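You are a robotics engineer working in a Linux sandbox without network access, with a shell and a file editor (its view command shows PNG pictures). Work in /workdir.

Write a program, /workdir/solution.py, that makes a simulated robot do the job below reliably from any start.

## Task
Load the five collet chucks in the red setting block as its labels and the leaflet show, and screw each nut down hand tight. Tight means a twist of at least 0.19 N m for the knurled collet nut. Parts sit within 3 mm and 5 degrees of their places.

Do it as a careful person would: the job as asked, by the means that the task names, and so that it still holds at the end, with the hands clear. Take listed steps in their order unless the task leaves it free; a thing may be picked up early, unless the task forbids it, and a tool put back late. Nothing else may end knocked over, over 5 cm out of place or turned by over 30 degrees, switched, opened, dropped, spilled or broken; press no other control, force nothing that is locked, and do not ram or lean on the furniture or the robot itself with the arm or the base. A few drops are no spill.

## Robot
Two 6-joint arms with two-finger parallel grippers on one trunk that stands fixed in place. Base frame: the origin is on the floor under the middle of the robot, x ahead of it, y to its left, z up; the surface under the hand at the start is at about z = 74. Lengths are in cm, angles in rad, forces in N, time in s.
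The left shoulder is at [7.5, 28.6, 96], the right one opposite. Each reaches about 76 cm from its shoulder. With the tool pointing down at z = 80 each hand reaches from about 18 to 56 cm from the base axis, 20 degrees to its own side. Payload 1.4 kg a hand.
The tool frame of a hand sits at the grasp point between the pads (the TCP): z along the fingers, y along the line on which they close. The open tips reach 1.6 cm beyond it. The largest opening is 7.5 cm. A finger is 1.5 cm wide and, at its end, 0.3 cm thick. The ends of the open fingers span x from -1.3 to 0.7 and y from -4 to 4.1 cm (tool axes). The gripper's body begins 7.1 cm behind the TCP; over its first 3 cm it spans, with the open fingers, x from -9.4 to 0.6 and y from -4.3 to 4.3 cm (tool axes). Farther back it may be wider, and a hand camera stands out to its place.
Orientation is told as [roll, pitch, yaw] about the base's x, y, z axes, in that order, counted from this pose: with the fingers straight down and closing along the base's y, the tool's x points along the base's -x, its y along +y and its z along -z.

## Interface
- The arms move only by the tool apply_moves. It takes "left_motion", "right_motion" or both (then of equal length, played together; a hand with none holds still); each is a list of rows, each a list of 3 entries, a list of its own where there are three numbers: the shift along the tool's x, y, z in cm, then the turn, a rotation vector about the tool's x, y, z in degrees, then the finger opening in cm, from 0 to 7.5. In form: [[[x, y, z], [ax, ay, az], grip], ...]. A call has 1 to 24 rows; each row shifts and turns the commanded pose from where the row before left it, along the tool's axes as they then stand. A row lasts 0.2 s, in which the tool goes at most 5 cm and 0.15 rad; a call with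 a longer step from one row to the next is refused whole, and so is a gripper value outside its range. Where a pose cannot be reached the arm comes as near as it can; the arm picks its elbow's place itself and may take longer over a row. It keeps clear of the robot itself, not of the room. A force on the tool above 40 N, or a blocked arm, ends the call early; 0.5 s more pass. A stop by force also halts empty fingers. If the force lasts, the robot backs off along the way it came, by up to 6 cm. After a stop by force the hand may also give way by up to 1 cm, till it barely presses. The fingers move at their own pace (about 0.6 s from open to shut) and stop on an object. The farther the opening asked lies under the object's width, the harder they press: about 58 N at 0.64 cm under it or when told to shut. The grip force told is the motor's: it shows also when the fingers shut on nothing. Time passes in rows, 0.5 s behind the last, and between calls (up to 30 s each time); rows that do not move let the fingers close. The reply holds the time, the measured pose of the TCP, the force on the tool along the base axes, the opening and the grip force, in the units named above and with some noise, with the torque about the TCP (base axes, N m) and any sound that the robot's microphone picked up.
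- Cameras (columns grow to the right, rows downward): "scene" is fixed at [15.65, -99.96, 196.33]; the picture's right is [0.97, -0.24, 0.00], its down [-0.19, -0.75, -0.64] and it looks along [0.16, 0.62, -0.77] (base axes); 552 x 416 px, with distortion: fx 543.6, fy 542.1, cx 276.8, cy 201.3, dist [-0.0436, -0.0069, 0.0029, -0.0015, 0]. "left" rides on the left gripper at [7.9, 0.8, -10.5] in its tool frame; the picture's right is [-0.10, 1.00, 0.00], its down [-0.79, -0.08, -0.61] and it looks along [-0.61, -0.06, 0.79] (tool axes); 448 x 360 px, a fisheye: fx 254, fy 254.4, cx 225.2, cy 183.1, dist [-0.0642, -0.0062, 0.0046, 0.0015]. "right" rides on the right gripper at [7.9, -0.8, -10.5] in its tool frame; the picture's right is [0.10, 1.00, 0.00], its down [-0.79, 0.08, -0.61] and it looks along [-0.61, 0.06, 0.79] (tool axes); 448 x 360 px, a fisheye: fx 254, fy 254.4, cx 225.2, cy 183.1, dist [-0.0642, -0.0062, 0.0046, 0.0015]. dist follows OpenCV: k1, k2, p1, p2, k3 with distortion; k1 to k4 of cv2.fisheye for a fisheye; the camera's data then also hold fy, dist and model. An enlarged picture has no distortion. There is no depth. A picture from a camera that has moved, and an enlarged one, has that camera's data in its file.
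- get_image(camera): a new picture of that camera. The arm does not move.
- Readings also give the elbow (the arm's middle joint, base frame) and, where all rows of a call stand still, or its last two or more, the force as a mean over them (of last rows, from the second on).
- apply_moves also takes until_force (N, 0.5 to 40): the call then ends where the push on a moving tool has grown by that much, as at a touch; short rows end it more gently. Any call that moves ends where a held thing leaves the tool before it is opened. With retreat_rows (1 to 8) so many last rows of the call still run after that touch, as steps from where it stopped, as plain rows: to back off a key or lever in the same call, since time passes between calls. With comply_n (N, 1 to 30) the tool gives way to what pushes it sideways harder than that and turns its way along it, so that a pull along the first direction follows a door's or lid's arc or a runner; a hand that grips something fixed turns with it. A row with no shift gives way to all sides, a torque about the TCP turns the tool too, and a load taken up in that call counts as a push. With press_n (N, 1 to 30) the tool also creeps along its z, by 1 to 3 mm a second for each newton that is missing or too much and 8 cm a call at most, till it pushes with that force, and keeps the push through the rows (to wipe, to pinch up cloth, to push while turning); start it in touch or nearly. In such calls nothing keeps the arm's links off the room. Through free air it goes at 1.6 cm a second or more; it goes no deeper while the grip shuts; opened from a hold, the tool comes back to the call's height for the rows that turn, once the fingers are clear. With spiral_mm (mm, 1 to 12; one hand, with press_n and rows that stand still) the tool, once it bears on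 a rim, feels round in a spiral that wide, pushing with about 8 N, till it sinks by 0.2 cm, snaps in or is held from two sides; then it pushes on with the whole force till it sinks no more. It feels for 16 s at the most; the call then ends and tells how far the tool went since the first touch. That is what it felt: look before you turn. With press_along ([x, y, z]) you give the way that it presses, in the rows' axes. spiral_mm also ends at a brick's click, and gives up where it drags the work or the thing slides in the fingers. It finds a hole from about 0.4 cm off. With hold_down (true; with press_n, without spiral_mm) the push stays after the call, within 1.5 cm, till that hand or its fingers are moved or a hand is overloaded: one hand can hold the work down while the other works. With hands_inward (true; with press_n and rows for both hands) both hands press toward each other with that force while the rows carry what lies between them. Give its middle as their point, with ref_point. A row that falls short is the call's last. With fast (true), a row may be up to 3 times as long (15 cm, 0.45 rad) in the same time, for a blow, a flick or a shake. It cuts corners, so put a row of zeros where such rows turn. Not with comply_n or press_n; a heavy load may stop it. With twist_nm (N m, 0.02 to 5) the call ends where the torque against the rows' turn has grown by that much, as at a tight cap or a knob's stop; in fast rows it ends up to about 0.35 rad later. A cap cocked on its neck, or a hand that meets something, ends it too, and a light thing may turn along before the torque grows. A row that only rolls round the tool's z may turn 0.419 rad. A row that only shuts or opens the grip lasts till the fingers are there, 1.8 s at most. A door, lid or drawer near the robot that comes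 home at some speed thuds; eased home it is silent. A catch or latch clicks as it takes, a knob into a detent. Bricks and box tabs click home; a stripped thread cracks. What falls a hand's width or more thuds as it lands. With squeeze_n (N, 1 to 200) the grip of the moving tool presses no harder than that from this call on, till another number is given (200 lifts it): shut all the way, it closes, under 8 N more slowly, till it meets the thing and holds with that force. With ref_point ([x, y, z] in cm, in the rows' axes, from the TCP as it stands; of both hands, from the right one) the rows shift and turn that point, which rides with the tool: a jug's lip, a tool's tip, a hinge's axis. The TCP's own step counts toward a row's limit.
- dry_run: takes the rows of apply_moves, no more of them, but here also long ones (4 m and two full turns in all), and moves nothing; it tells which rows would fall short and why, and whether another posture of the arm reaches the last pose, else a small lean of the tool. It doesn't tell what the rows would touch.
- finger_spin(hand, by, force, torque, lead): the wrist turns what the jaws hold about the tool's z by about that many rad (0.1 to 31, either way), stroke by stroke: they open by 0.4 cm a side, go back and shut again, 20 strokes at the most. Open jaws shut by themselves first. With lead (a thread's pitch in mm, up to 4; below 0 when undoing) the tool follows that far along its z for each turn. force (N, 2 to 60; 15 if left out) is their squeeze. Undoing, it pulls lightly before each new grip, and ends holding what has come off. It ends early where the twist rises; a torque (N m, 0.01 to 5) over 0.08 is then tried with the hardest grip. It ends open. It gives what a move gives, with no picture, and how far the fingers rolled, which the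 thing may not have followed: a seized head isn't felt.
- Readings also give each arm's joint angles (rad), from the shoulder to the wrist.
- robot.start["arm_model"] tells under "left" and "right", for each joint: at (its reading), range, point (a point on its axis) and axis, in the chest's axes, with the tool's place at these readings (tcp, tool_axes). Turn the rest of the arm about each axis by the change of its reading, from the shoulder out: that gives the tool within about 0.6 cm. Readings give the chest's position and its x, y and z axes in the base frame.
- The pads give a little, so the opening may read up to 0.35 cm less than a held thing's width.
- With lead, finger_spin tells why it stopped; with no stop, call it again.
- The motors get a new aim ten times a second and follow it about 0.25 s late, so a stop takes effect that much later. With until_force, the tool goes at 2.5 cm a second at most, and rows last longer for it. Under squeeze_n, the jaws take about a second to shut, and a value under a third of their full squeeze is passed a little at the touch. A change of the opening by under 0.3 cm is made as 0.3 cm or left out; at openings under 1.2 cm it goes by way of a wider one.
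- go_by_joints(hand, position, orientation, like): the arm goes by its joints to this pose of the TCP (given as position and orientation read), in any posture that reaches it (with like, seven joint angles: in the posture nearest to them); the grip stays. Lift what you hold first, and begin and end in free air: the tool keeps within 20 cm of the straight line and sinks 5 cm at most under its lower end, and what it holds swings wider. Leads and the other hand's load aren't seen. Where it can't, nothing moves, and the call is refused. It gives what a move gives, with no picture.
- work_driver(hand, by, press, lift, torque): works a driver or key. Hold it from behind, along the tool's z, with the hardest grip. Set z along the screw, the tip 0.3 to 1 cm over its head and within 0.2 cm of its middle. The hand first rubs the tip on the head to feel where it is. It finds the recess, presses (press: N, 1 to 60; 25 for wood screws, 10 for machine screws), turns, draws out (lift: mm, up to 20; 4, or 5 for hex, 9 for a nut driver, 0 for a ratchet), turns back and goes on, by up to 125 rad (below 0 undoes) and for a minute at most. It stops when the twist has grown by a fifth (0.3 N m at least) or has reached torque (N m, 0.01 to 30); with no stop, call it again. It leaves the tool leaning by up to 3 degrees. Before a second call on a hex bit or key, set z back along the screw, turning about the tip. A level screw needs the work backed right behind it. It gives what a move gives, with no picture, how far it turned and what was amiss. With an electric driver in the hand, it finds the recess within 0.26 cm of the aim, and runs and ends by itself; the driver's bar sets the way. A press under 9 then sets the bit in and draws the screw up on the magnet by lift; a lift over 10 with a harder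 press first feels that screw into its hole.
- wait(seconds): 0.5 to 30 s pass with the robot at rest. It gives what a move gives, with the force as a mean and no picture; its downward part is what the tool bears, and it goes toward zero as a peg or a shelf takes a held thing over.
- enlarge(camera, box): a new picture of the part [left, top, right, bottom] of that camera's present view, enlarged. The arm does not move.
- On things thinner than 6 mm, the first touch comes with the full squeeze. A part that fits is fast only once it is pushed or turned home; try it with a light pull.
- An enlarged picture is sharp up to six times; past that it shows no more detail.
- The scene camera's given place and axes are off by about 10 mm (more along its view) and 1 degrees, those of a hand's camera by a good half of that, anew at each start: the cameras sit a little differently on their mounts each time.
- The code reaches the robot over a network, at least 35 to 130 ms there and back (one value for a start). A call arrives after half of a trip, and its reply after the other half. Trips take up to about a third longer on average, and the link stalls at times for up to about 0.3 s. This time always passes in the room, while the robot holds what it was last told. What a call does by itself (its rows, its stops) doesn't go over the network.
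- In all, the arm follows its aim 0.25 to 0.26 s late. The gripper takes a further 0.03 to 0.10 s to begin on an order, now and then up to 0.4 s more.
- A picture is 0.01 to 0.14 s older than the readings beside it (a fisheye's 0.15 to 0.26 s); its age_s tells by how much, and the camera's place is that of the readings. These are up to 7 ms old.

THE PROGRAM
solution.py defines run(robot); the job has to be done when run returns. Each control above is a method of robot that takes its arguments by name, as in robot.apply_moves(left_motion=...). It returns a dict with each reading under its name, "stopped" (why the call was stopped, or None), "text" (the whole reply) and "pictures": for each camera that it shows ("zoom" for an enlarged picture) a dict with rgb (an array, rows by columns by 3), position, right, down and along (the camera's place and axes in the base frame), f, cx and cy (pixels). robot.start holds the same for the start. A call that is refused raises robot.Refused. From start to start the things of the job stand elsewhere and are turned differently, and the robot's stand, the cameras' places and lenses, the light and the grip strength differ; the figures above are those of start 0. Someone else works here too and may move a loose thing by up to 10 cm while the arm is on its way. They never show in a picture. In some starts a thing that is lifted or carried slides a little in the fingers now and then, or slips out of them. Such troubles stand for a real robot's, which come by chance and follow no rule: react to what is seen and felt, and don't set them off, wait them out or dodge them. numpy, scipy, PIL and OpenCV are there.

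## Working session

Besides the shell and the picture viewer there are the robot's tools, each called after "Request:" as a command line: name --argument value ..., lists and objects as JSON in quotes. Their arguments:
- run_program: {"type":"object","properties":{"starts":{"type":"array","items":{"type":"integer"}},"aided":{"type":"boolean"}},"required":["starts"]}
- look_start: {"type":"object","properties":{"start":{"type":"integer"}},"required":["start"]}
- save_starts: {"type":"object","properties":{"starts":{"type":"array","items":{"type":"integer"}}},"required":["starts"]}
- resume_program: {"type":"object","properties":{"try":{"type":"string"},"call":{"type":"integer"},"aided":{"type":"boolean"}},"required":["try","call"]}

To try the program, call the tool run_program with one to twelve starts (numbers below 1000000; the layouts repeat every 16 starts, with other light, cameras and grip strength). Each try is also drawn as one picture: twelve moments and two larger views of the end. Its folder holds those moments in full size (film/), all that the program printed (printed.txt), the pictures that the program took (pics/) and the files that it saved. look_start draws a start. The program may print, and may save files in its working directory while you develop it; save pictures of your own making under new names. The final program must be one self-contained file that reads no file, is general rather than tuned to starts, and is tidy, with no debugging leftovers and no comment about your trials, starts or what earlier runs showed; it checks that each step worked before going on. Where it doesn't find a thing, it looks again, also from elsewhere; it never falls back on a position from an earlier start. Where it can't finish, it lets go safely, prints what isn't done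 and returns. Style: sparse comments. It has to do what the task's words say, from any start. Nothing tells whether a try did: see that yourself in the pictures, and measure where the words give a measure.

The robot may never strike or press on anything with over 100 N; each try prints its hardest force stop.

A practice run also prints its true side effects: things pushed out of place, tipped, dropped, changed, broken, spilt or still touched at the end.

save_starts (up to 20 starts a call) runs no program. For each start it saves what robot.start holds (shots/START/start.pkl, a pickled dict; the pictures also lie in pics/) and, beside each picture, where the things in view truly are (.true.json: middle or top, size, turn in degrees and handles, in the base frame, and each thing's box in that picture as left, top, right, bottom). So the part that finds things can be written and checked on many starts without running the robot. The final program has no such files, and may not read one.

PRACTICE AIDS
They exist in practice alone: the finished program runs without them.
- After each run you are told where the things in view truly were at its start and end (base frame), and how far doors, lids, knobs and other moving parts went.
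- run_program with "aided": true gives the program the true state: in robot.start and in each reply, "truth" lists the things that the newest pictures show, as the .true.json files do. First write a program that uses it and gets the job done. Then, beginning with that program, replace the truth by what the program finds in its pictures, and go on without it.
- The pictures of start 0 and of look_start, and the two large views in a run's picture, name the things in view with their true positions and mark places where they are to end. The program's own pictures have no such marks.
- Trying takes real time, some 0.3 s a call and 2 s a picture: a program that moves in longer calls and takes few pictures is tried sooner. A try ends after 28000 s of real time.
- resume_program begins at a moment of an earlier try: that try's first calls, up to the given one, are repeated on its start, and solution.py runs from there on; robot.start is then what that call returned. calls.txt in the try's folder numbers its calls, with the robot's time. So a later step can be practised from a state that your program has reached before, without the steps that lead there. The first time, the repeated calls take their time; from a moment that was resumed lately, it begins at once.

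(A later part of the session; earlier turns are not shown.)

```bash
cd /workdir/dev; cat src/24_parts.py src/26_hand.py src/35_fit.py src/50_body.py src/60_survey.py
```

```text
# ---------------------------------------------------------------- the things of the job

BENCH = 74.0
SIZES = (6, 8, 9, 10, 12)
SIGNS = list(itertools.product((-1, 1), repeat=2))

CHUCK = Shape(
    [(0, 0.3), (0.2, 0.55), (0.55, 0.55), (0.7, 0.35), (1.85, 0.35), (1.85, 0.82), (2.25, 0.82), (2.25, 0.89), (7.1, 1.6),
     (7.1, 2.3), (7.9, 2.3), (8.13, 1.9), (8.4, 1.9), (8.62, 2.3), (9.1, 2.3), (9.1, 1.33), (11.3, 1.33), (11.3, 1.38),
     (12.4, 1.38), (12.53, 1.25), (12.53, 1.1), (12.42, 1.0), (9.8, 1.0)],
    rims=[(0.1, 0.45), (1.85, 0.82), (2.25, 0.89), (7.1, 1.6), (7.12, 2.3), (9.04, 2.3), (10.3, 1.33), (12.42, 1.0), (12.42, 1.38)])
NUT = Shape([(0, 1.75), (1.98, 1.75), (2.22, 1.54), (2.22, 0.82), (1.85, 0.82), (1.85, 1.42), (0, 1.42), (0, 1.75)],
            rims=[(0.05, 1.75), (0, 1.42), (1.98, 1.75), (2.22, 1.54), (2.22, 0.82)])


def collet_shape(bore):
    return Shape([(0, 0.8), (0.2, 0.975), (3.35, 0.975), (3.35, 0.77), (3.66, 0.77), (3.66, bore + 0.08), (3.57, bore), (0, bore), (0, 0.8)],
                 rims=[(0, bore), (0, 0.8), (0.2, 0.975), (2.41, 0.975), (3.27, 0.975), (3.35, 0.77), (3.65, 0.77), (3.57, bore)])


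def cutter_shape(radius, shank, length, point):
    return Shape([(0, radius - 0.06), (0.06, radius), (shank, radius), (length - point, radius), (length, 0.01)],
                 rims=[(0.04, radius), (shank, radius), (length - point / 2, radius * (0.5 if point else 0.85))],
                 flanks=[((0.1, radius), (shank, radius)), ((shank, radius * 0.93), (length - point, radius * 0.93))])


COLLETS = {size: collet_shape(size / 20 + 0.025) for size in SIZES}
CUTTERS = {6: cutter_shape(0.3, 4.16, 9.3, 0.2), 8: cutter_shape(0.4, 4.4, 7.2, 0), 9: cutter_shape(0.45, 6.5, 10.5, 0),
           10: cutter_shape(0.5, 5.2, 8.0, 0.5), 12: cutter_shape(0.6, 5.0, 8.3, 0)}

POCKETS = [(0, y) for y in (12.8, 6.4, 0, -6.4, -12.8)]
KEYS = [(s * 2.35, y) for _, y in POCKETS for s in (-1, 1)]
BLOCK = Shape(
    boxes=[span(3.2, 16.5, (3.65, 7.65)), span(2.9, 16.4, (0.8, 3.65)), span(4, 19.4, (0, 0.8))]
    + [span(0.6, 0.75, (7.65, 8.5)) + [x, y, 0, 0, 0, 0] for x, y in KEYS]
    + [span(0.6, 0.6, (0.8, 1.4)) + [s * 2.4, t * 18.2, 0, 0, 0, 0] for s, t in SIGNS],
    rims=[(7.65, 1.62, x, y) for x, y in POCKETS],
    lines=rectangle(3.2, 16.5, 7.62, trim=0.4) + rectangle(4, 19.4, 0.8, trim=0.2) + [((-3.2, -16, 7.4), (-3.2, 16, 7.4))]
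    + [line for key in KEYS for line in rectangle(0.6, 0.65, 8.5, key, 0.1)])
RACK_HOLES = [(-3.5, -7), (-3.5, 0), (-3.5, 7), (3.5, -3.5), (3.5, 3.5)]
RACK = Shape(boxes=[span(7, 10.8, (0, 7.8))], rims=[(7.8, 1.65, x, y) for x, y in RACK_HOLES], lines=rectangle(7, 10.8, 7.8, trim=0.4))
STAND_HOLES = [(0, y) for y in (8, 4, 0, -4, -8)]
STAND = Shape(boxes=[span(2, 10, (0, 2.6))], lines=rectangle(2, 10, 2.6, trim=0.4) + rectangle(2, 10, 0.1, trim=0.4))
PEGS = [(0, y) for y in (9.2, 4.6, 0, -4.6, -9.2)]
STRIP = Shape(boxes=[span(2.2, 11.5, (0, 0.8))] + [span(0.2, 0.2, (0.8, 2.1)) + [x, y, 0, 0, 0, 0] for x, y in PEGS],
              lines=rectangle(2.2, 11.5, 0.8, trim=0.3))
LEAFLET = Shape(boxes=[span((0, 3), 23, (-1, 32))])
FIXTURES = {"block": BLOCK, "rack": RACK, "stand": STAND, "strip": STRIP}
KINDS = ("chuck", "collet", "cutter", "nut")


def new_part(kind, size, pose):
    shape = {"chuck": CHUCK, "nut": NUT}.get(kind) or {"collet": COLLETS, "cutter": CUTTERS}[kind][size]
    return Thing(kind, shape, pose, size)


# ---------------------------------------------------------------- the robot's own shape

FINGER_ROWS = [(1.45, -0.5, 0.3), (0.8, -1.0, 0.48), (0, -1.75, 0.65), (-1, -2.7, 0.9), (-2, -3.6, 1.25),
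               (-3, -4.4, 1.65), (-4.1, -5.8, 2.1), (-5.7, -9.2, 2.4)]
FINGER_BALLS = np.array([(x, t / 2, z, t / 2 + 0.05 * (1.45 - z)) for z, back, t in FINGER_ROWS
                         for x in np.linspace(back + t / 2, 0.65 - t / 2, int((0.65 - back - t) / max(0.6, t)) + 2)])
BODY_BALLS = np.array([(x, y, -8.4, 2.0) for x in np.linspace(-8.3, -0.5, 4) for y in (-3.2, -1.1, 1.1, 3.2)]
                      + [(-4.4, 0, z, 3.7) for z in (-11.5, -14.5, -17.5)]
                      + [(x, 0, -12.6, 1.3) for x in (0.5, 2.5, 4.5, 6.5)] + [(8.5, y, -12, 2.1) for y in (-0.7, 0.7)])
HAND_BALLS = np.vstack([FINGER_BALLS, FINGER_BALLS * [1, -1, 1, 1], BODY_BALLS])
OPENING = np.outer(np.repeat([0.5, -0.5, 0], [len(FINGER_BALLS), len(FINGER_BALLS), len(BODY_BALLS)]), [0, 1, 0, 0])
FINGERS = {side: Shape(boxes=[span((back - 0.4, 0.75), sorted((-0.05 * side, (t + 0.15) * side)), (z - 0.3 - t / 2, z + 0.1 + t / 3))
                              for z, back, t in FINGER_ROWS] + [span((-9.4, 0.6), sorted((-4 * side, 2.5 * side)), (-9.5, -6.3))])
           for side in (-1, 1)}
HAND = Shape(boxes=[span((-9.4, 0.6), 4.4, (-9.5, -7.1)), span((-7.3, -1.5), 2.9, (-20, -9.5)),
                    span((7, 10), 2, (-13.5, -10.3)), span((-2, 8), 0.6, (-13.2, -12))])
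LINKS = [Shape(boxes=[span(x, 3.4, (-3.4, length + 3.4))]) for x, length in ((3.4, UPPER), ((-8, 3.4), FORE), ((-10.5, 3.4), WRIST))]
TRUNK = Thing("trunk", Shape(boxes=[span((-8, 16.2), 44.3, (79.8, 86)), span((-12, -1), 5, (86, 190))]
                             + [span((1, 11), (y - 5, y + 5), (86, 100)) for y in (-30, 30)]), frame())


def hand_balls(width):
    """Balls (x, y, z, r) that make up a hand, in the tool's frame."""
    return HAND_BALLS + np.multiply.outer(width, OPENING)


def part_balls(part, hold):
    """Balls that make up a part, which has this pose in the tool's frame."""
    z, r = part.shape.outline.T
    heights = np.linspace(0.5, part.shape.length - 0.5, int(part.shape.length / 0.8) + 1)
    return np.c_[carry(hold, np.outer(heights, Z)), [r[abs(z - h) < abs(z - h).min() + 0.9].max() for h in heights]]


def arm_balls(arm, q, balls):
    """Middles and radii of the balls of a whole arm, with these riding on its tool."""
    p, axes, tool = arm.chain(q)
    _, shoulder, elbow, wrist, hand, _ = np.moveaxis(p, -2, 0)
    tube = (turn(axes[..., 2, :] * BEND) @ unit(wrist - elbow)[..., None])[..., 0]
    links = [elbow + t * (shoulder - elbow) for t in (0, 0.15, 0.3)] + [wrist - d * tube for d in range(0, 25, 4)]
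    links += [hand + t * (wrist - hand) + d * axes[..., 4, :] for t in (0, 0.6) for d in (0, 4, 7.5)]
    radii = np.pad(balls[..., 3], [(0, 0)] * (balls.ndim - 2) + [(0, len(links))], constant_values=4.4)
    return np.concatenate([carry(tool, balls[..., :3]), np.stack(links, -2)], -2), radii


def finger_things(tool, width):
    return [Thing("finger", FINGERS[side], tool @ frame(pos=side * width / 2 * Y)) for side in (-1, 1)]


def arm_things(arm, q=None):
    """An arm as things that are in the way of the other one."""
    p, axes, tool = arm.chain(arm.true_joints() if q is None else q)
    ways, side = unit(np.diff(p[1:5], axis=0)), axes[1]
    links = [Thing("link", shape, frame(np.stack([np.cross(side, way), side, way], 1), at)) for shape, at, way in zip(LINKS, p[1:], ways)]
    return finger_things(tool, arm.width) + [Thing("hand", HAND, tool)] + links


def clearance(points, radii, things, most, floor=BENCH):
    """The least gap, up to some most, between each set of balls and the bench or these things."""
    flat, radii = points.reshape(-1, 3), np.broadcast_to(radii, points.shape[:-1]).ravel()
    if not len(flat):
        return np.zeros(points.shape[:-2])
    room, reach = np.minimum(flat[:, 2] - radii - floor, most), radii + most
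    low, high = np.ascontiguousarray(flat.T) - reach, np.ascontiguousarray(flat.T) + reach
    first, last = low.min(1), high.max(1)
    for thing in things:
        a, b = thing.bounds
        if (a < last).all() and (b > first).all():
            near = np.nonzero((low[2] < b[2]) & (high[1] > a[1]) & (low[1] < b[1]) & (high[0] > a[0]) & (low[0] < b[0]))[0]
            near = near[box_distance((flat[near] - thing.pose[:3, 3]) @ thing.pose[:3, :3], thing.shape.hull) < radii[near] + np.maximum(room[near], 0)]
            if len(near):
                room[near] = np.minimum(room[near], thing.distance(flat[near]) - radii[near])
    return room.reshape(points.shape[:-1]).min(-1)


# ---------------------------------------------------------------- fitting shapes to pictures

def leeway(shift, tilt=0.0, spin=0.0, axes=np.eye(3)):
    """Columns of likely shifts and turns: one standard deviation along and about each of these axes."""
    turns = np.r_[np.broadcast_to(tilt, 2), spin]
    return np.kron(np.eye(2), axes) * np.r_[np.broadcast_to(shift, 3), turns]


def moved(pose, step, centre):
    return shifted(swung(pose, turn(step[3:]), centre), step[:3])


def toned(view, step):
    shrink = max(step, 1.0)
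    image = np.float32(255 * (np.arange(256) / 255) ** 0.6)[view.rgb]
    return cv2.GaussianBlur(image, (0, 0), 0.45 * shrink + 0.25)


class Probes:
    """A thing's edge points in one picture, and how they move with its pose."""

    def __init__(self, thing, view, centre, blockers, count):
        self.view, self.scale = view, view.f / max((centre - view.eye) @ view.pose[:3, 2], 5)
        extent = min(4 * thing.shape.hull[3:].sum(), 900 / self.scale)
        points, ways = thing.edges(view.eye, max(2.5 * extent / count, 2.5 / self.scale))
        keep = view.inside(view.project(points), 4) & ((points - view.eye) @ view.pose[:3, 2] > 3)
        keep[keep] = ~hidden(points[keep], view.eye, [b for b in blockers + view.fingers if b is not thing])
        self.points, self.uv = points[keep], view.project(points[keep])
        self.along = unit(view.project(self.points + 0.01 * ways[keep]) - self.uv)
        self.normal = self.along[:, ::-1] * [-1, 1]
        rate = np.stack([view.project(self.points + 0.01 * a) - self.uv for a in np.eye(3)], -1) / 0.01
        self.rate = np.concatenate([rate, -rate @ skew(self.points - centre)], -1)

    def strength(self, steps, blur):
        """Mean contrast across the edges, for each of many changes of the pose."""
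        image = toned(self.view, blur * self.scale)
        gx, gy = (cv2.Sobel(image, -1, *d) * max(blur * self.scale, 1.5) / 4 for d in ((1, 0), (0, 1)))
        ones = np.ones(3, np.float32)
        tensor = np.dstack([(gx * gx) @ ones, (gx * gy) @ ones, (gy * gy) @ ones])
        xx, xy, yy = np.moveaxis(sample(tensor, self.uv + np.moveaxis(self.rate @ steps.T, -1, 0)), -1, 0)
        nx, ny = np.float32(self.normal.T)
        square = np.maximum(nx * nx * xx + 2 * nx * ny * xy + ny * ny * yy, 0)
        contrast = np.maximum(np.sqrt(square) - 1.5 * np.sqrt(abs(xx + yy - square)), 0)
        return (contrast / (contrast + 14)).sum(1)

    def peaks(self, reach):
        """Offsets (pixels) and weights of the edges found across each point."""
        step = max(reach * self.scale / 12, 0.7)
        half = max(int(reach * self.scale / step), 3) + 2
        grid = (np.arange(-half, half + 1)[:, None, None] * self.normal[:, None, None]
                + np.array([-1.4, 0, 1.4])[:, None] * self.along[:, None, None])
        colour = sample(toned(self.view, step), self.uv[:, None, None] + step * grid).mean(2)
        slope = norm(colour[:, 2:] - colour[:, :-2])
        before, here, after = slope[:, :-2], slope[:, 1:-1], slope[:, 2:]
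        offsets = np.arange(2 - half, half - 1) + np.clip(0.5 * (after - before) / (2 * here - before - after + 1e-6), -1, 1)
        sharp = np.maximum(here - 0.6 * ndimage.uniform_filter1d(slope, 9)[:, 1:-1] - 0.6, 0)
        weights = ((here > before) & (here >= after)) * sharp / (sharp + 5)
        best = np.argsort(-weights, axis=1)[:, :4]
        return step * np.take_along_axis(offsets, best, 1), np.take_along_axis(weights, best, 1), step


def fit(thing, views, free, reach=0.5, slack=0.0, blockers=(), centre=None, count=220):
    """Moves a thing, as far as free allows, until its edges meet those in the pictures.

    With slack, each camera may shift by about that much too. Gives the share of the edges that were met.
    """
    blockers, free = list(blockers), free[:, norm(free.T) > 0]
    local = carry(inverse(thing.pose), [thing.middle if centre is None else centre])[0]
    k = free.shape[1]
    state, met = np.zeros(k + 2 * len(views)), 0.0

    def shift(step):
        state[:] += step
        thing.pose = moved(thing.pose, free @ step[:k], thing.point(*local))
        for view, by in zip(views, step[k:].reshape(-1, 2)):
            view.pose = shifted(view.pose, -slack * view.pose[:3, :2] @ by)

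    def probes():
        return [Probes(thing, view, thing.point(*local), blockers, count) for view in views]

    if reach > 0.35 and k:
        seen = [p for p in probes() if len(p.uv)]
        tries = np.random.default_rng(0).normal(size=(700, k))
        best = np.zeros(k)
        for wide, blur in ((1.0, reach / 5), (0.3, reach / 9)):
            options = best + wide * np.vstack([np.zeros(k), tries[:int(700 * wide)]])
            score = sum(p.strength(options @ free.T, blur) for p in seen) / (sum(len(p.uv) for p in seen) + 1)
            best = options[np.argmax(score - 0.004 * (options ** 2).sum(1))]
        shift(np.r_[best, np.zeros(2 * len(views))])
    for near in [r for r in (0.45, 0.22) if r < 1.5 * reach] + [0.1]:
        rows, found, weights, fine = [], [], [], []
        for i, p in enumerate(probes()):
            if len(p.uv):
                offsets, strong, step = p.peaks(near)
                row = np.zeros((len(p.uv), len(state)))
                row[:, :k] = np.einsum("ni,nij->nj", p.normal, p.rate) @ free / p.scale
                row[:, k + 2 * i:k + 2 * i + 2] = p.normal * slack
                rows.append(row), found.append(offsets / p.scale), weights.append(strong)
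                fine.append(np.full((len(row), 1), max(0.8 * step / p.scale, 0.018)))
        if not rows:
            return 0.0
        rows, found, weights, fine = map(np.vstack, (rows, found, weights, fine))
        step = np.zeros(len(state))
        for wide in near * np.geomspace(0.5, 0.08, 9):
            sigma = np.maximum(wide, fine)
            likely = weights * np.exp(-0.5 * ((found - (rows @ step)[:, None]) / sigma) ** 2)
            share = likely / (likely.sum(1, keepdims=True) + 0.12) / (3 * sigma ** 2)
            step = np.linalg.solve((rows * share.sum(1)[:, None]).T @ rows + np.eye(len(state)),
                                   rows.T @ (share * found).sum(1) - state)
        met = np.minimum(likely.max(1) / 0.35, 1).sum() / max(len(rows), 25)
        shift(step)
    return float(met)


# ---------------------------------------------------------------- moving and looking

WIDE = (76, 0, 374, 230)


class Body:
    """The robot's controls, in terms of true poses."""

    def __init__(self, robot):
        self.robot, self.reply = robot, robot.start
        self.arms = [Arm(name, robot.start) for name in ("left", "right")]
        self.lens = {arm: robot.start["pictures"][arm.name] for arm in self.arms}

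    def other(self, arm):
        return self.arms[arm is self.arms[0]]

    def take(self, reply):
        self.reply = reply
        for arm in self.arms:
            arm.read = arm.pose_in(reply)
            arm.follow(arm.joints_read(arm.read))
            arm.width = reply[arm.name + "_width"]
        return reply

    def wait(self, seconds=0.5):
        return self.take(self.robot.wait(seconds=seconds))

    @staticmethod
    def paced(arm, way, speed, weight, fresh, count=None):
        """Commands and likely readings, one a row, along a list of true joint angles; it starts and ends gently."""
        q = np.vstack([arm.true_joints()] + list(way))
        q = np.vstack([np.linspace(a, b, 8, endpoint=False) for a, b in zip(q[:-1], q[1:])] + [q[-1:]])
        aims, readings = arm.commands(q, arm.weight if weight is None else weight, fresh)
        tools = arm.forward(aims)
        along = np.r_[0, np.cumsum(row_lengths(tools[:-1], tools[1:]) / np.repeat(np.broadcast_to(speed, len(way)), 8) + 1e-7)]
        count = count or int(np.ceil(along[-1] + (1.5 if along[-1] > 0.5 else 0)))
        steps = np.ones(count)
        steps[[0, -1]] = 0.4 if count > 2 else 1
        at = np.cumsum(steps) / steps.sum() * along[-1]
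        rows = np.stack([np.interp(at, along, column) for column in np.hstack([aims, readings]).T], -1)
        return rows[:, :6], rows[:, 6:]

    def drive(self, ways, speed=0.95, weight=None, fresh=False, **options):
        """Runs the arms through lists of true joint angles; gives the reason if it was stopped."""
        count = max(len(self.paced(arm, way, speed, weight, fresh)[0]) for arm, way in ways.items())
        aims, readings = {}, {}
        for arm, way in ways.items():
            aims[arm], readings[arm] = self.paced(arm, way, speed, weight, fresh, count)
            arm.weight = arm.weight if weight is None else weight
        for part in (slice(first, first + 24) for first in range(0, count, 24)):
            rows = {}
            for arm, q in aims.items():
                poses, arm.aim = arm.forward(np.vstack([arm.aim, q[part]])), q[part][-1]
                rows[arm.name + "_motion"] = [[m[:3, 3].tolist(), np.degrees(turn_vector(m[:3, :3])).tolist(), arm.grip]
                                              for m in inverse(poses[:-1]) @ poses[1:]]
            reply = self.robot.apply_moves(**rows, **options)
            stopped = reply["stopped"] or "out of reach" in reply["text"] and "out of reach"
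            for arm in readings if not stopped else ():
                for q in readings[arm][part][:-2]:
                    arm.follow(q)
            self.take(reply)
            if stopped:
                for arm in aims:
                    arm.weight = max(arm.weight, 0.0)
                    arm.assume_free()
                return stopped
        return None

    def set_grip(self, arm, width, **options):
        arm.grip = float(np.clip(width, 0, 7.5))
        return self.take(self.robot.apply_moves(**{arm.name + "_motion": [[[0, 0, 0], [0, 0, 0], arm.grip]]}, **options))

    def look(self, arm, box=WIDE):
        return View(self.robot.enlarge(camera=arm.name, box=list(box))["pictures"]["zoom"], arm)

    def look_at(self, arm, points, margin=1.0):
        """The sharpest picture that shows these points with a margin round them."""
        lens, c = self.lens[arm], carry(inverse(arm.camera()), np.reshape(points, (-1, 3)))
        flat, pad = c[:, :2] / np.maximum(c[:, 2:], 1), margin / max(c[:, 2].min(), 1)
        low, high = flat.min(0) - pad, flat.max(0) + pad
        middle, half = (low + high) / 2, max((high - low).max() / 2, 0.15)
        size = np.array(lens["rgb"].shape[1::-1])
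        aim = np.clip(fisheye_pixels(lens, np.r_[middle, 1.0]), 12, size - 12)
        box = None
        for reach in np.linspace(8, 190, 92):
            box = np.r_[np.maximum(aim - reach, 0), np.minimum(aim + reach, size)]
            corners = np.array([box[[i, j]] for i in (0, 2) for j in (1, 3)])
            spans = cv2.fisheye.undistortPoints(
                corners[None], np.array([[lens["f"], 0, lens["cx"]], [0, lens["fy"], lens["cy"]], [0, 0, 1]]),
                np.asarray(lens["dist"], float))[0]
            got = np.ptp(spans, axis=0).max() / 2
            if got >= half + abs((spans.min(0) + spans.max(0)) / 2 - middle).max():
                break
        return self.look(arm, np.round(box).astype(int).tolist())


# ---------------------------------------------------------------- survey

MIRROR = np.array([-1, 1, 1, 1, -1, -1])
SURVEY = np.array([
    [-0.59, 0.16, 1.81, 0.70, -0.57, -1.72], [-0.46, 0.44, 1.50, 1.03, 0.06, -1.73],
    [-0.49, -0.37, 1.75, 1.31, 0.54, -1.21], [-1.10, -0.11, 2.20, 1.37, 0.53, 0.20],
    [-0.54, 0.58, 1.20, 1.24, -0.23, 1.26], [-0.07, 0.05, 2.04, 0.51, 0.22, 1.25],
    [0.22, 0.17, 1.52, 1.19, 0.13, 1.90], [0.72, -0.73, 2.38, 0.89, -0.27, 1.71],
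    [0.65, 0.55, 1.15, 1.14, -0.45, 1.55], [0.60, 0.27, 1.07, 1.30, -0.49, -0.01],
    [0.88, 0.00, 2.02, 1.30, -0.62, -0.18], [0.34, 0.26, 1.64, 1.19, -0.46, -1.76]])
PARK = np.array([0.55, -0.55, 2.0, 1.35, 0.0, 0.0])


def own_side(arm, q):
    return q if arm.side > 0 else q * MIRROR
```

```bash
cd /workdir/dev; cat src/65_hands.py src/70_handle.py
```

```text
# ---------------------------------------------------------------- safe moves and close looks

class Hands(Body):
    """Moves that keep clear of the things that are known."""

    def __init__(self, robot):
        super().__init__(robot)
        self.things = []

    def note(self, *what):
        pass

    def resting(self, *but):
        return [t for t in self.things if t not in but and all(t is not arm.load for arm in self.arms)]

    def take(self, reply):
        super().take(reply)
        for arm in self.arms:
            if arm.load:
                arm.load.pose = arm.tool @ arm.hold
        return reply

    def balls(self, arm):
        more = [part_balls(arm.load, arm.hold)] if arm.load else [hand_balls(arm.grip)] * int(abs(arm.grip - arm.width) > 0.5)
        return np.vstack([hand_balls(arm.width)] + more)

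    def in_the_way(self, arm):
        other = self.other(arm)
        return self.resting() + [TRUNK] + arm_things(other) + [other.load] * bool(other.load)

    def travel(self, arm, q, margin=2.5, keep_off=()):
        """Goes to these joint angles if there is a free way; with a heavy load it pauses at the top of the way."""
        found = route(arm, q, self.balls(arm), self.in_the_way(arm) + list(keep_off), margin)
        if found is None:
            return False
        arm.assume_free()
        way, speeds = found
        top = arm.forward(way)[:, 2, 3].argmax() + 1 if arm.weight else 0
        for leg in (slice(top), slice(top, None)):
            stopped = len(way[leg]) and self.drive({arm: way[leg]}, speeds[leg] * (0.55 if arm.weight else 1))
            if stopped:
                raise Trouble(stopped)
        return True

    def park(self, arm):
        return any(self.travel(arm, own_side(arm, PARK), margin) for margin in (2.5, 2.5, 1.0, 0.3))

    def go(self, arm, tool, later=()):
        """Goes to this pose of the tool; the other arm makes way if it has to, for that pose or for later ones."""
        q = arm.inverse(np.array([tool, *later]))[0]
        near = clearance(*arm_balls(arm, q, self.balls(arm)), arm_things(self.other(arm)), 4.0, 0).min() < 3.0
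        wide = 3.8 if arm.weight else 2.5
        if near or not self.travel(arm, q[0], wide):
            self.park(self.other(arm))
            if not any(self.travel(arm, q[0], margin) for margin in (wide, 2.0, 1.2, 1.2, 0.5)):
                raise Trouble("no free way")

    def slide(self, arm, pose, speed=0.2, **options):
        """A straight move of the tool."""
        q, room = arm.inverse(blend(arm.tool, pose, int(2 * row_lengths(arm.tool, pose)) + 1))
        stopped = "out of reach" if room.min() < min(arm.room(arm.true_joints()), 0) - 0.03 else self.drive({arm: q}, speed, **options)
        if stopped:
            raise Trouble(stopped)

    def settle(self, arm, pose, within=0.12, speed=0.2, tries=3):
        """Goes to a pose and makes up for what the soft joints fall short."""
        for _ in range(tries):
            self.slide(arm, pose, speed)
            off = gap(pose, arm.tool)
            if norm(off[:3]) < within and norm(off[3:]) < within / 5:
                break

    def look(self, arm, box=WIDE):
        view, other = super().look(arm, box), self.other(arm)
        view.fingers += arm_things(other)
        return view

    def watch(self, arm, spots, unlike=(), keep_off=(), **wishes):
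        """Brings an arm's camera to where it sees these spots."""
        things = self.in_the_way(arm) + list(keep_off)
        blockers = [t for t in self.in_the_way(arm) if t.distance(np.asarray(spots)).min() > 0.1]
        options = vantage(arm, spots, things, blockers, unlike, **wishes)
        for q in options:
            if norm(q - arm.true_joints()) < 1e-3 or self.travel(arm, q, keep_off=keep_off):
                self.note("watch", [], [], norm(arm.camera()[:3, 3] - np.mean(spots, axis=0)), np.degrees(np.arcsin(unit(arm.camera()[:3, 3] - np.mean(spots, axis=0))[2])))
                return True
        self.note("NOWATCH", [], [], len(options), arm, np.mean(spots, axis=0))
        return False


# ---------------------------------------------------------------- picking up, putting in and turning

HOVER, PAD_GIVE, TWIST = 0.45, 0.135, 0.35
WITHIN = {"chuck": 0.3, "collet": 0.13, "cutter": 0.08, "nut": 0.11}
WELL_MET = {"chuck": 0.55, "collet": 0.65, "cutter": 0.72, "nut": 0.55}
# Heights at which a part may sit on its holder, each with its likely tilt and a handicap.
PERCHES = {"chuck": [(0, 0.006, 0), (0.75, 0.012, 0), (0.68, 0.035, 0)], "collet": [(0, 0.012, 0), (1.2, 0.012, 0.08), (2, 0.03, 0.08)],
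           "cutter": [(0, 0.012, 0), (0.8, 0.012, 0.08)], "nut": [(height, 0.012, 0) for height in (0, -0.3, -0.62, 0.3)]}
HOME = 0.4


def ring(centre, radius, heights):
    return np.vstack([centre + radius * about(Z, np.arange(6) * np.pi / 3)[..., 0] + height * Z for height in heights])


def lined_up(arm, goal):
    """The tool's pose that puts the held part's foot and axis where the goal has them."""
    lean = turn_between(arm.load.axis, goal[:3, 2])
    tool = swung(arm.tool, lean, arm.load.foot) if norm(turn_vector(lean)) > 0.015 else arm.tool
    return shifted(tool, goal[:3, 3] - arm.load.foot)


def best_fit(part, poses, views, free, reach, **options):
    """Fits a part from each of these poses and keeps the best."""
    trials, options["blockers"] = [part.at(pose) for pose in poses], [t for t in options["blockers"] if t is not part]
    for trial in trials:
        trial.rating = fit(trial, views, free, reach, **options)
    best = max(trials, key=lambda trial: trial.rating)
    part.pose = best.pose
    return best.rating


def refit(part, likely, others, views, free, reach, enough, **options):
    """Fits a part from its likely poses; if too few edges are met, other poses get their chance."""
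    met = best_fit(part, likely, views, free, reach, **options)
    if met < enough:
        first, better = part.pose, best_fit(part, others, views, free, 0.7, **options)
        part.pose, met = (part.pose, better) if better > met + 0.04 else (first, met)
    return met


class Handler(Hands):
    def __init__(self, robot):
        super().__init__(robot)
        self.bench, self.hints, self.searched, self.whim = None, [], [], 0.0

    def planner(self):
        return Planner(self.arms, self.resting(), self.bench, self.whim)

    def lose(self, part):
        """Forgets where a part is, but keeps the place to look at first."""
        self.hints.append(np.r_[part.middle[:2], BENCH + 2])
        self.things.remove(part)
        self.searched = []

    def near(self, move, later=()):
        """Brings the open hand near to its grip and takes a picture of the part."""
        tool, move.arm.grip = move.part.pose @ move.grip, move.width + SPARE
        self.go(move.arm, backed(tool, BACK), [tool, *later])
        return self.look_at(move.arm, move.part.corners, 1.5)

    def recheck(self, part, view, shift, reach):
        """Fits a resting part to a picture; gives the share of its edges that were met."""
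        poses = [part.pose]
        if part.kind == "chuck" and not part.upright:
            poses += [pose for pose in chuck_rests(part.middle, heading(part.axis)) if pose[:3, 2] @ part.axis < 0.995]
        around = [shifted(part.pose, by) for radius in (0.5, 1.2) for by in ring(0, radius, [0])]
        return refit(part, poses, around, [view], freedom(part, shift, shift / 6), reach, 0.6, blockers=self.resting() + [TRUNK])

    def line_up(self, arm, tool):
        """Brings the open fingers to just short of a part."""
        if norm(gap(backed(tool, 3.2), arm.tool)[:3]) > 0.25:
            self.settle(arm, backed(tool, 3.2), 0.2, 0.3)

    def close_in(self, arm, tool):
        self.line_up(arm, tool)
        self.settle(arm, backed(tool, 1.2), 0.3, 0.2, 2)
        self.settle(arm, tool, 0.14, 0.1, 2)
        off = gap(tool, arm.tool)[:3]
        if off[2] < -0.5 or norm(off) > 1.0:
            self.slide(arm, backed(arm.tool, BACK), 0.3, fresh=True)
            raise Trouble("the fingers do not get round the part")

    def let_go(self, arm, width):
        """Takes the strain off the arm, opens the hand and backs away."""
        self.slide(arm, arm.tool, weight=0.0, fresh=True)
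        self.set_grip(arm, width)
        arm.load = None
        self.slide(arm, backed(arm.tool, BACK), 0.3)

    def verify(self, move, view, lift):
        """Makes sure from close by that a part is where and what it was taken for; gives how far it was off."""
        part, before, blockers = move.part, move.part.at(move.part.pose), self.resting(move.part) + [TRUNK]
        if len(Probes(part, view, part.middle, blockers, 220).uv) < 30:
            return 0.0
        met = self.recheck(part, view, 0.25, 0.7)
        self.note("pregrasp", [view], [part], met, part.foot - before.foot)
        if met < 0.45 or norm(part.middle - before.middle) > 1.8:
            self.lose(part)
            raise Trouble(f"the {part.kind} is not where it was")
        if part.kind == "collet" and not ring_agrees(part, view, blockers):
            raise MixUp(part)
        tools, widths = (part.pose @ move.grip)[None], np.array([move.width])
        if norm(part.foot - before.foot) > 0.6 and tool_costs(move.arm, tools, widths, lift, blockers, -0.5) >= NEVER:
            raise Trouble(f"the {part.kind} needs another grip")
        return norm(part.middle - before.middle)

    def grasp(self, move):
        """Shuts the fingers on a part and works out how it sits in them."""
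        arm, part, square = move.arm, move.part, min(move.width, 2 * move.part.shape.radius)
        self.set_grip(arm, 0, squeeze_n=200)
        self.note("closed", [], [], arm.width, move.width, gap(part.pose @ move.grip, arm.tool))
        if not square - 0.5 < arm.width < move.width + 0.25:
            self.let_go(arm, max(move.width, arm.width) + SPARE)
            self.lose(part)
            raise Trouble(f"the {part.kind} is not between the fingers")
        if part.kind == "cutter" and abs(arm.width + PAD_GIVE - square) > 0.085 and self.whim < 1:
            self.let_go(arm, move.width + SPARE)
            raise MixUp(part)
        hold, arm.slant = inverse(arm.tool) @ part.pose, abs(move.grip[2, 1])
        centre = carry(hold, [move.height * Z])[0]
        askew = np.clip((arm.width + 0.1 - square) / (move.width - square), 0, 1) if move.width > square + 0.05 else 0
        hold = swung(hold, turn_between(hold[:3, 2], unit(hold[:3, 2] * [1, askew, 1])), centre)
        arm.hold = arm.first_hold = shifted(hold, -centre[1] * Y)
        arm.load, arm.pivot, arm.lever = part, centre * [1, 0, 1], carry(arm.hold, [CHUCK_CENTRE * Z])[0]

    def pick(self, move):
        arm, part = move.arm, move.part
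        lift = lift_for(part, self.resting(part))
        self.verify(move, self.near(move, [shifted(part.pose @ move.grip, lift * Z)]), lift)
        for _ in range(3):
            self.line_up(arm, part.pose @ move.grip)
            if self.verify(move, self.look_at(arm, part.corners, 1.5), lift) < 0.35:
                break
        holder = next((t for t in self.things if t.kind in ("rack", "stand") and t.distance(part.point(0, 0, 1)) < 0), None)
        if holder:
            part.origin = Seat(part.pose, holder, holder.bounds[1][2] - part.foot[2], 0.5)
        elif lift <= 2:
            part.origin = Seat(part.pose)
        self.close_in(arm, part.pose @ move.grip)
        if part.kind == "cutter" and not part.upright:
            self.slide(arm, shifted(arm.tool, -0.7 * Z), 0.1)
        self.grasp(move)
        if part.kind == "chuck":
            self.slide(arm, shifted(arm.tool, 0.2 * Z), weight=CHUCK_WEIGHT)
        self.slide(arm, shifted(arm.tool, lift * Z), 0.3)
        if swing_costs(part.kind, part.pose, move.height):
            self.hoist(arm)

    def hoist(self, arm):
        """Lifts a chuck till it has room to swing down in the fingers, and sees how it hangs."""
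        way = shifted(arm.tool, np.outer(np.arange(1, 10), Z))
        q, room = arm.inverse(way)
        free = np.cumprod((room > 0.03) & (clearance(*arm_balls(arm, q, self.balls(arm)), self.in_the_way(arm), 1.0) > 0)).sum()
        if free:
            self.slide(arm, way[free - 1], 0.4)
        self.check_hold(arm, [self.look_at(arm, arm.load.corners, 2.5)], 0.7)

    def check_hold(self, arm, views, reach, strict=False):
        """Fits the held part to pictures, as it may have slid or swung in the fingers."""
        part, start, axes, pivot = arm.load, arm.load.pose, arm.tool[:3, :3], carry(arm.tool, [arm.pivot])[0]
        free = leeway((0.25, 0.1, 0.25), (0.012 + arm.slant / 2, 0.05), 0.012, axes)
        most, sight = 8 if part.kind == "chuck" else 2, unit(part.middle - arm.camera()[:3, 3])
        others = [shifted(swung(start, about(axes[:, 1], 0.15 * swing), pivot), -slid * Z)
                  for swing in range(-most, most + 1) for slid in (0, 0.8, 1.6) if abs(swing) < 5 or not slid]
        others += [shifted(start, by * sight) for by in (-1.5, -0.7, 0.7, 1.5) if len(views) > 1]
        met = refit(part, [start], others, views, free, reach, WELL_MET[part.kind] + 0.1 * strict, blockers=self.things, centre=pivot)
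        self.note("hold", views, [part], met, part.foot - start[:3, 3], np.degrees(gap(start, part.pose)[3:]))
        part.pose = part.pose if met > 0.3 else start
        arm.hold = inverse(arm.tool) @ part.pose
        arm.lever = carry(arm.hold, [CHUCK_CENTRE * Z])[0]

    def way_in(self, arm, seat):
        """The cost of putting the held part in a seat, the tool's pose there and the height from which it comes down."""
        hold = arm.first_hold if arm.load.kind == "chuck" and not seat.holder else arm.hold
        table, things, lift = (inverse(hold)[None], np.array([arm.width])), self.resting() + [TRUNK], seat.mouth - seat.drop + HIGH_HOVER
        costs = grip_costs(arm, seat.pose(seat.drop), table, lift, things, True)[0]
        if costs.min() >= NEVER:
            costs = 5 + grip_costs(arm, seat.pose(seat.drop + 0.4), table, lift - 1.4, things, True)[0]
        low = seat.pose(seat.drop) @ SPINS[costs.argmin()] @ inverse(hold)
        return costs.min(), low, lift + max(BENCH - (low @ arm.hold)[2, 3], 0)

    def bring(self, arm, seat):
        """Carries the held part to above a seat; the other hand's camera comes to watch."""
        part, (cost, low, lift) = arm.load, self.way_in(arm, seat)
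        if cost >= NEVER:
            raise Trouble(f"the {part.kind} cannot be put there in this grip")
        later = [low, backed(low, BACK)]
        self.go(arm, shifted(low, lift * Z), later)
        if seat.holder:
            spots = ring(seat.pose(seat.mouth)[:3, 3], part.shape.radius * (part.kind != "chuck") + 0.3, (0.2, 1.4))
            keep_off = [thing for tool in later for thing in arm_things(arm, arm.inverse(tool)[0])]
            self.watch(self.other(arm), spots, [arm.camera()[:3, 3]], keep_off, steep=0.45)

    def steer(self, arm, goal, within, tries, speed=0.15):
        """Brings the held part to a pose by the readings, pushing only lightly; gives what it stays off by."""
        for _ in range(tries):
            self.slide(arm, lined_up(arm, goal), speed)
            off = arm.load.foot - goal[:3, 3]
            if norm(off[:2]) < within and abs(off[2]) < 0.2:
                break
        self.note("steer", [], [], _, off, np.degrees(turn_vector(turn_between(arm.load.axis, goal[:3, 2]))))
        return off

    def aim(self, arm, guide, goal):
        """Lines the held part up above the thing that it is to meet, as both cameras see them."""
        part, within = arm.load, WITHIN[arm.load.kind]
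        for attempt in range(5):
            spots = [part.foot, part.point(0, 0, min(part.shape.length, 8)), goal[:3, 3] - 2.5 * Z]
            views = [self.look_at(eye, spots, part.shape.radius + 0.8) for eye in self.arms]
            known = fit(guide, views, leeway(0), 0.45, 0.25, self.things)
            self.note("guide", views, [guide], known)
            self.check_hold(arm, views, 0.3 if attempt else 0.7)
            off = part.foot - goal[:3, 3]
            if norm(off[:2]) < within * (1 + 0.1 * attempt) and abs(off[2]) < 0.3 and part.axis @ goal[:3, 2] > 0.9995:
                return
            self.steer(arm, goal, 0.8 * within, 3)

    def enter(self, arm, seat, guide):
        for _ in range(4):
            self.aim(arm, guide, seat.pose(seat.mouth + HOVER))
            off = self.steer(arm, seat.pose(seat.mouth - 0.6), 1.0, 2)
            if off[2] < 0.35 and norm(off[:2]) < (1.5 if arm.load.kind == "chuck" else 0.5):
                return
            self.slide(arm, lined_up(arm, seat.pose(seat.mouth + 1.5)), fresh=True)
        raise Jam(f"the {arm.load.kind} does not go in")

    def put(self, arm, seat, guide=None):
        """Puts the held part into its seat or down on the bench, and lets go."""
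        part = arm.load
        self.bring(arm, seat)
        if part.kind == "chuck" and not seat.holder:
            # The bench swings a drooping chuck back to how it was taken.
            arm.hold, part.pose = arm.first_hold, arm.tool @ arm.first_hold
        elif part.kind == "chuck" or not seat.holder:
            self.check_hold(arm, [self.look_at(eye, part.corners, 2.5) for eye in (self.arms if seat.holder else [arm])], 0.7, True)
            if part.axis @ seat.place[:3, 2] < 0.99:
                self.bring(arm, seat)
        if seat.holder:
            self.enter(arm, seat, guide or seat.holder)
        else:
            self.steer(arm, seat.pose(0.6), 0.5, 2, 0.25)
        if guide:
            self.steer(arm, seat.pose(0.8), 0.2, 1, 0.25)
            self.aim(arm, seat.holder, seat.pose(0.6))
        elif part.foot[2] > seat.pose(seat.drop + 1.5)[2, 3]:
            self.steer(arm, seat.pose(seat.drop + 0.7), 0.2, 1, 0.25)
        self.steer(arm, seat.pose(seat.drop - 0.1), 1.0, 2)
        self.let_go(arm, arm.width + SPARE + 0.1)
        part.pose = seat.pose()

    def locate(self, part, seat):
        """Looks at a part on its holder with both cameras; gives its height above the seat, or None if it is not there."""
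        height, blockers = None, self.resting(part)
        for again in range(3):
            views = [self.look_at(arm, part.at(seat.pose()).corners, 1.5) for arm in self.arms]
            known = fit(seat.holder, views, leeway(0), 0.45, 0.25, self.things)
            trials = [part.at(seat.pose(perch[0])) for perch in PERCHES[part.kind]]
            for trial, (_, tilt, handicap) in zip(trials, PERCHES[part.kind]):
                trial.rating = fit(trial, views, leeway((0.08, 0.08, 0.1), tilt), 0.4, blockers=blockers) - handicap
            best = max(trials, key=lambda trial: trial.rating)
            self.note("locate", views, [best, seat.holder], known, best.rating, best.foot - seat.place[:3, 3], best.axis, [t.rating for t in trials])
            if best.rating > 0.42:
                height = best.foot[2] - seat.place[2, 3]
                part.pose = seat.pose(height)
                if height < HOME or part.kind in ("chuck", "nut"):
                    break
            if again < 2:
                spots = ring(part.middle, part.shape.radius + 0.3, (0.5, 1.5))
                self.watch(self.arms[again], spots, [view.eye for view in views], steep=0.5)
        return height

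    def surround(self, part, angle, holder):
        """Brings an open hand round a seated part so that it can turn it; gives the arm, the axis' foot and a stroke's angle."""
        move, stroke = self.planner().turn(part, angle)
        if move.cost >= NEVER:
            raise Trouble(f"no hand can turn the {part.kind}")
        tool = part.pose @ move.grip
        view = self.near(move, [swung(tool, about(Z, t * stroke), part.foot) for t in (0.25, 0.5, 0.75, 1)])
        eye = view.eye.copy()
        known = fit(holder, [view], leeway(0), 0.45, 0.25, self.things)
        error = (view.eye - eye) * (known > 0.4)
        self.note("surround", [view], [holder, part], move.arm, move.cost, np.degrees(stroke), known, error)
        self.close_in(move.arm, shifted(tool, -error))
        return move.arm, part.foot - error, stroke

    def twist(self, arm, foot, angle, speed, sink=0.0):
        """One stroke about an upright axis; gives how far it went and whether the torque stopped it."""
        start = arm.tool
        way = [shifted(swung(start, about(Z, t * angle), foot), -t * sink * Z) for t in np.linspace(0, 1, 15)[1:]]
        stopped = self.drive({arm: arm.inverse(np.array(way))[0]}, speed, twist_nm=TWIST)
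        turned = wrap(turn_vector(arm.tool[:3, :3] @ start[:3, :3].T)[2] - angle / 2) + angle / 2
        self.note("twist", [], [], arm.width, np.degrees(angle), np.degrees(turned), arm.tool[2, 3] - start[2, 3], *self.feel(arm), stopped)
        if stopped and "torque" not in stopped:
            raise Trouble(stopped)
        return turned, bool(stopped)
```

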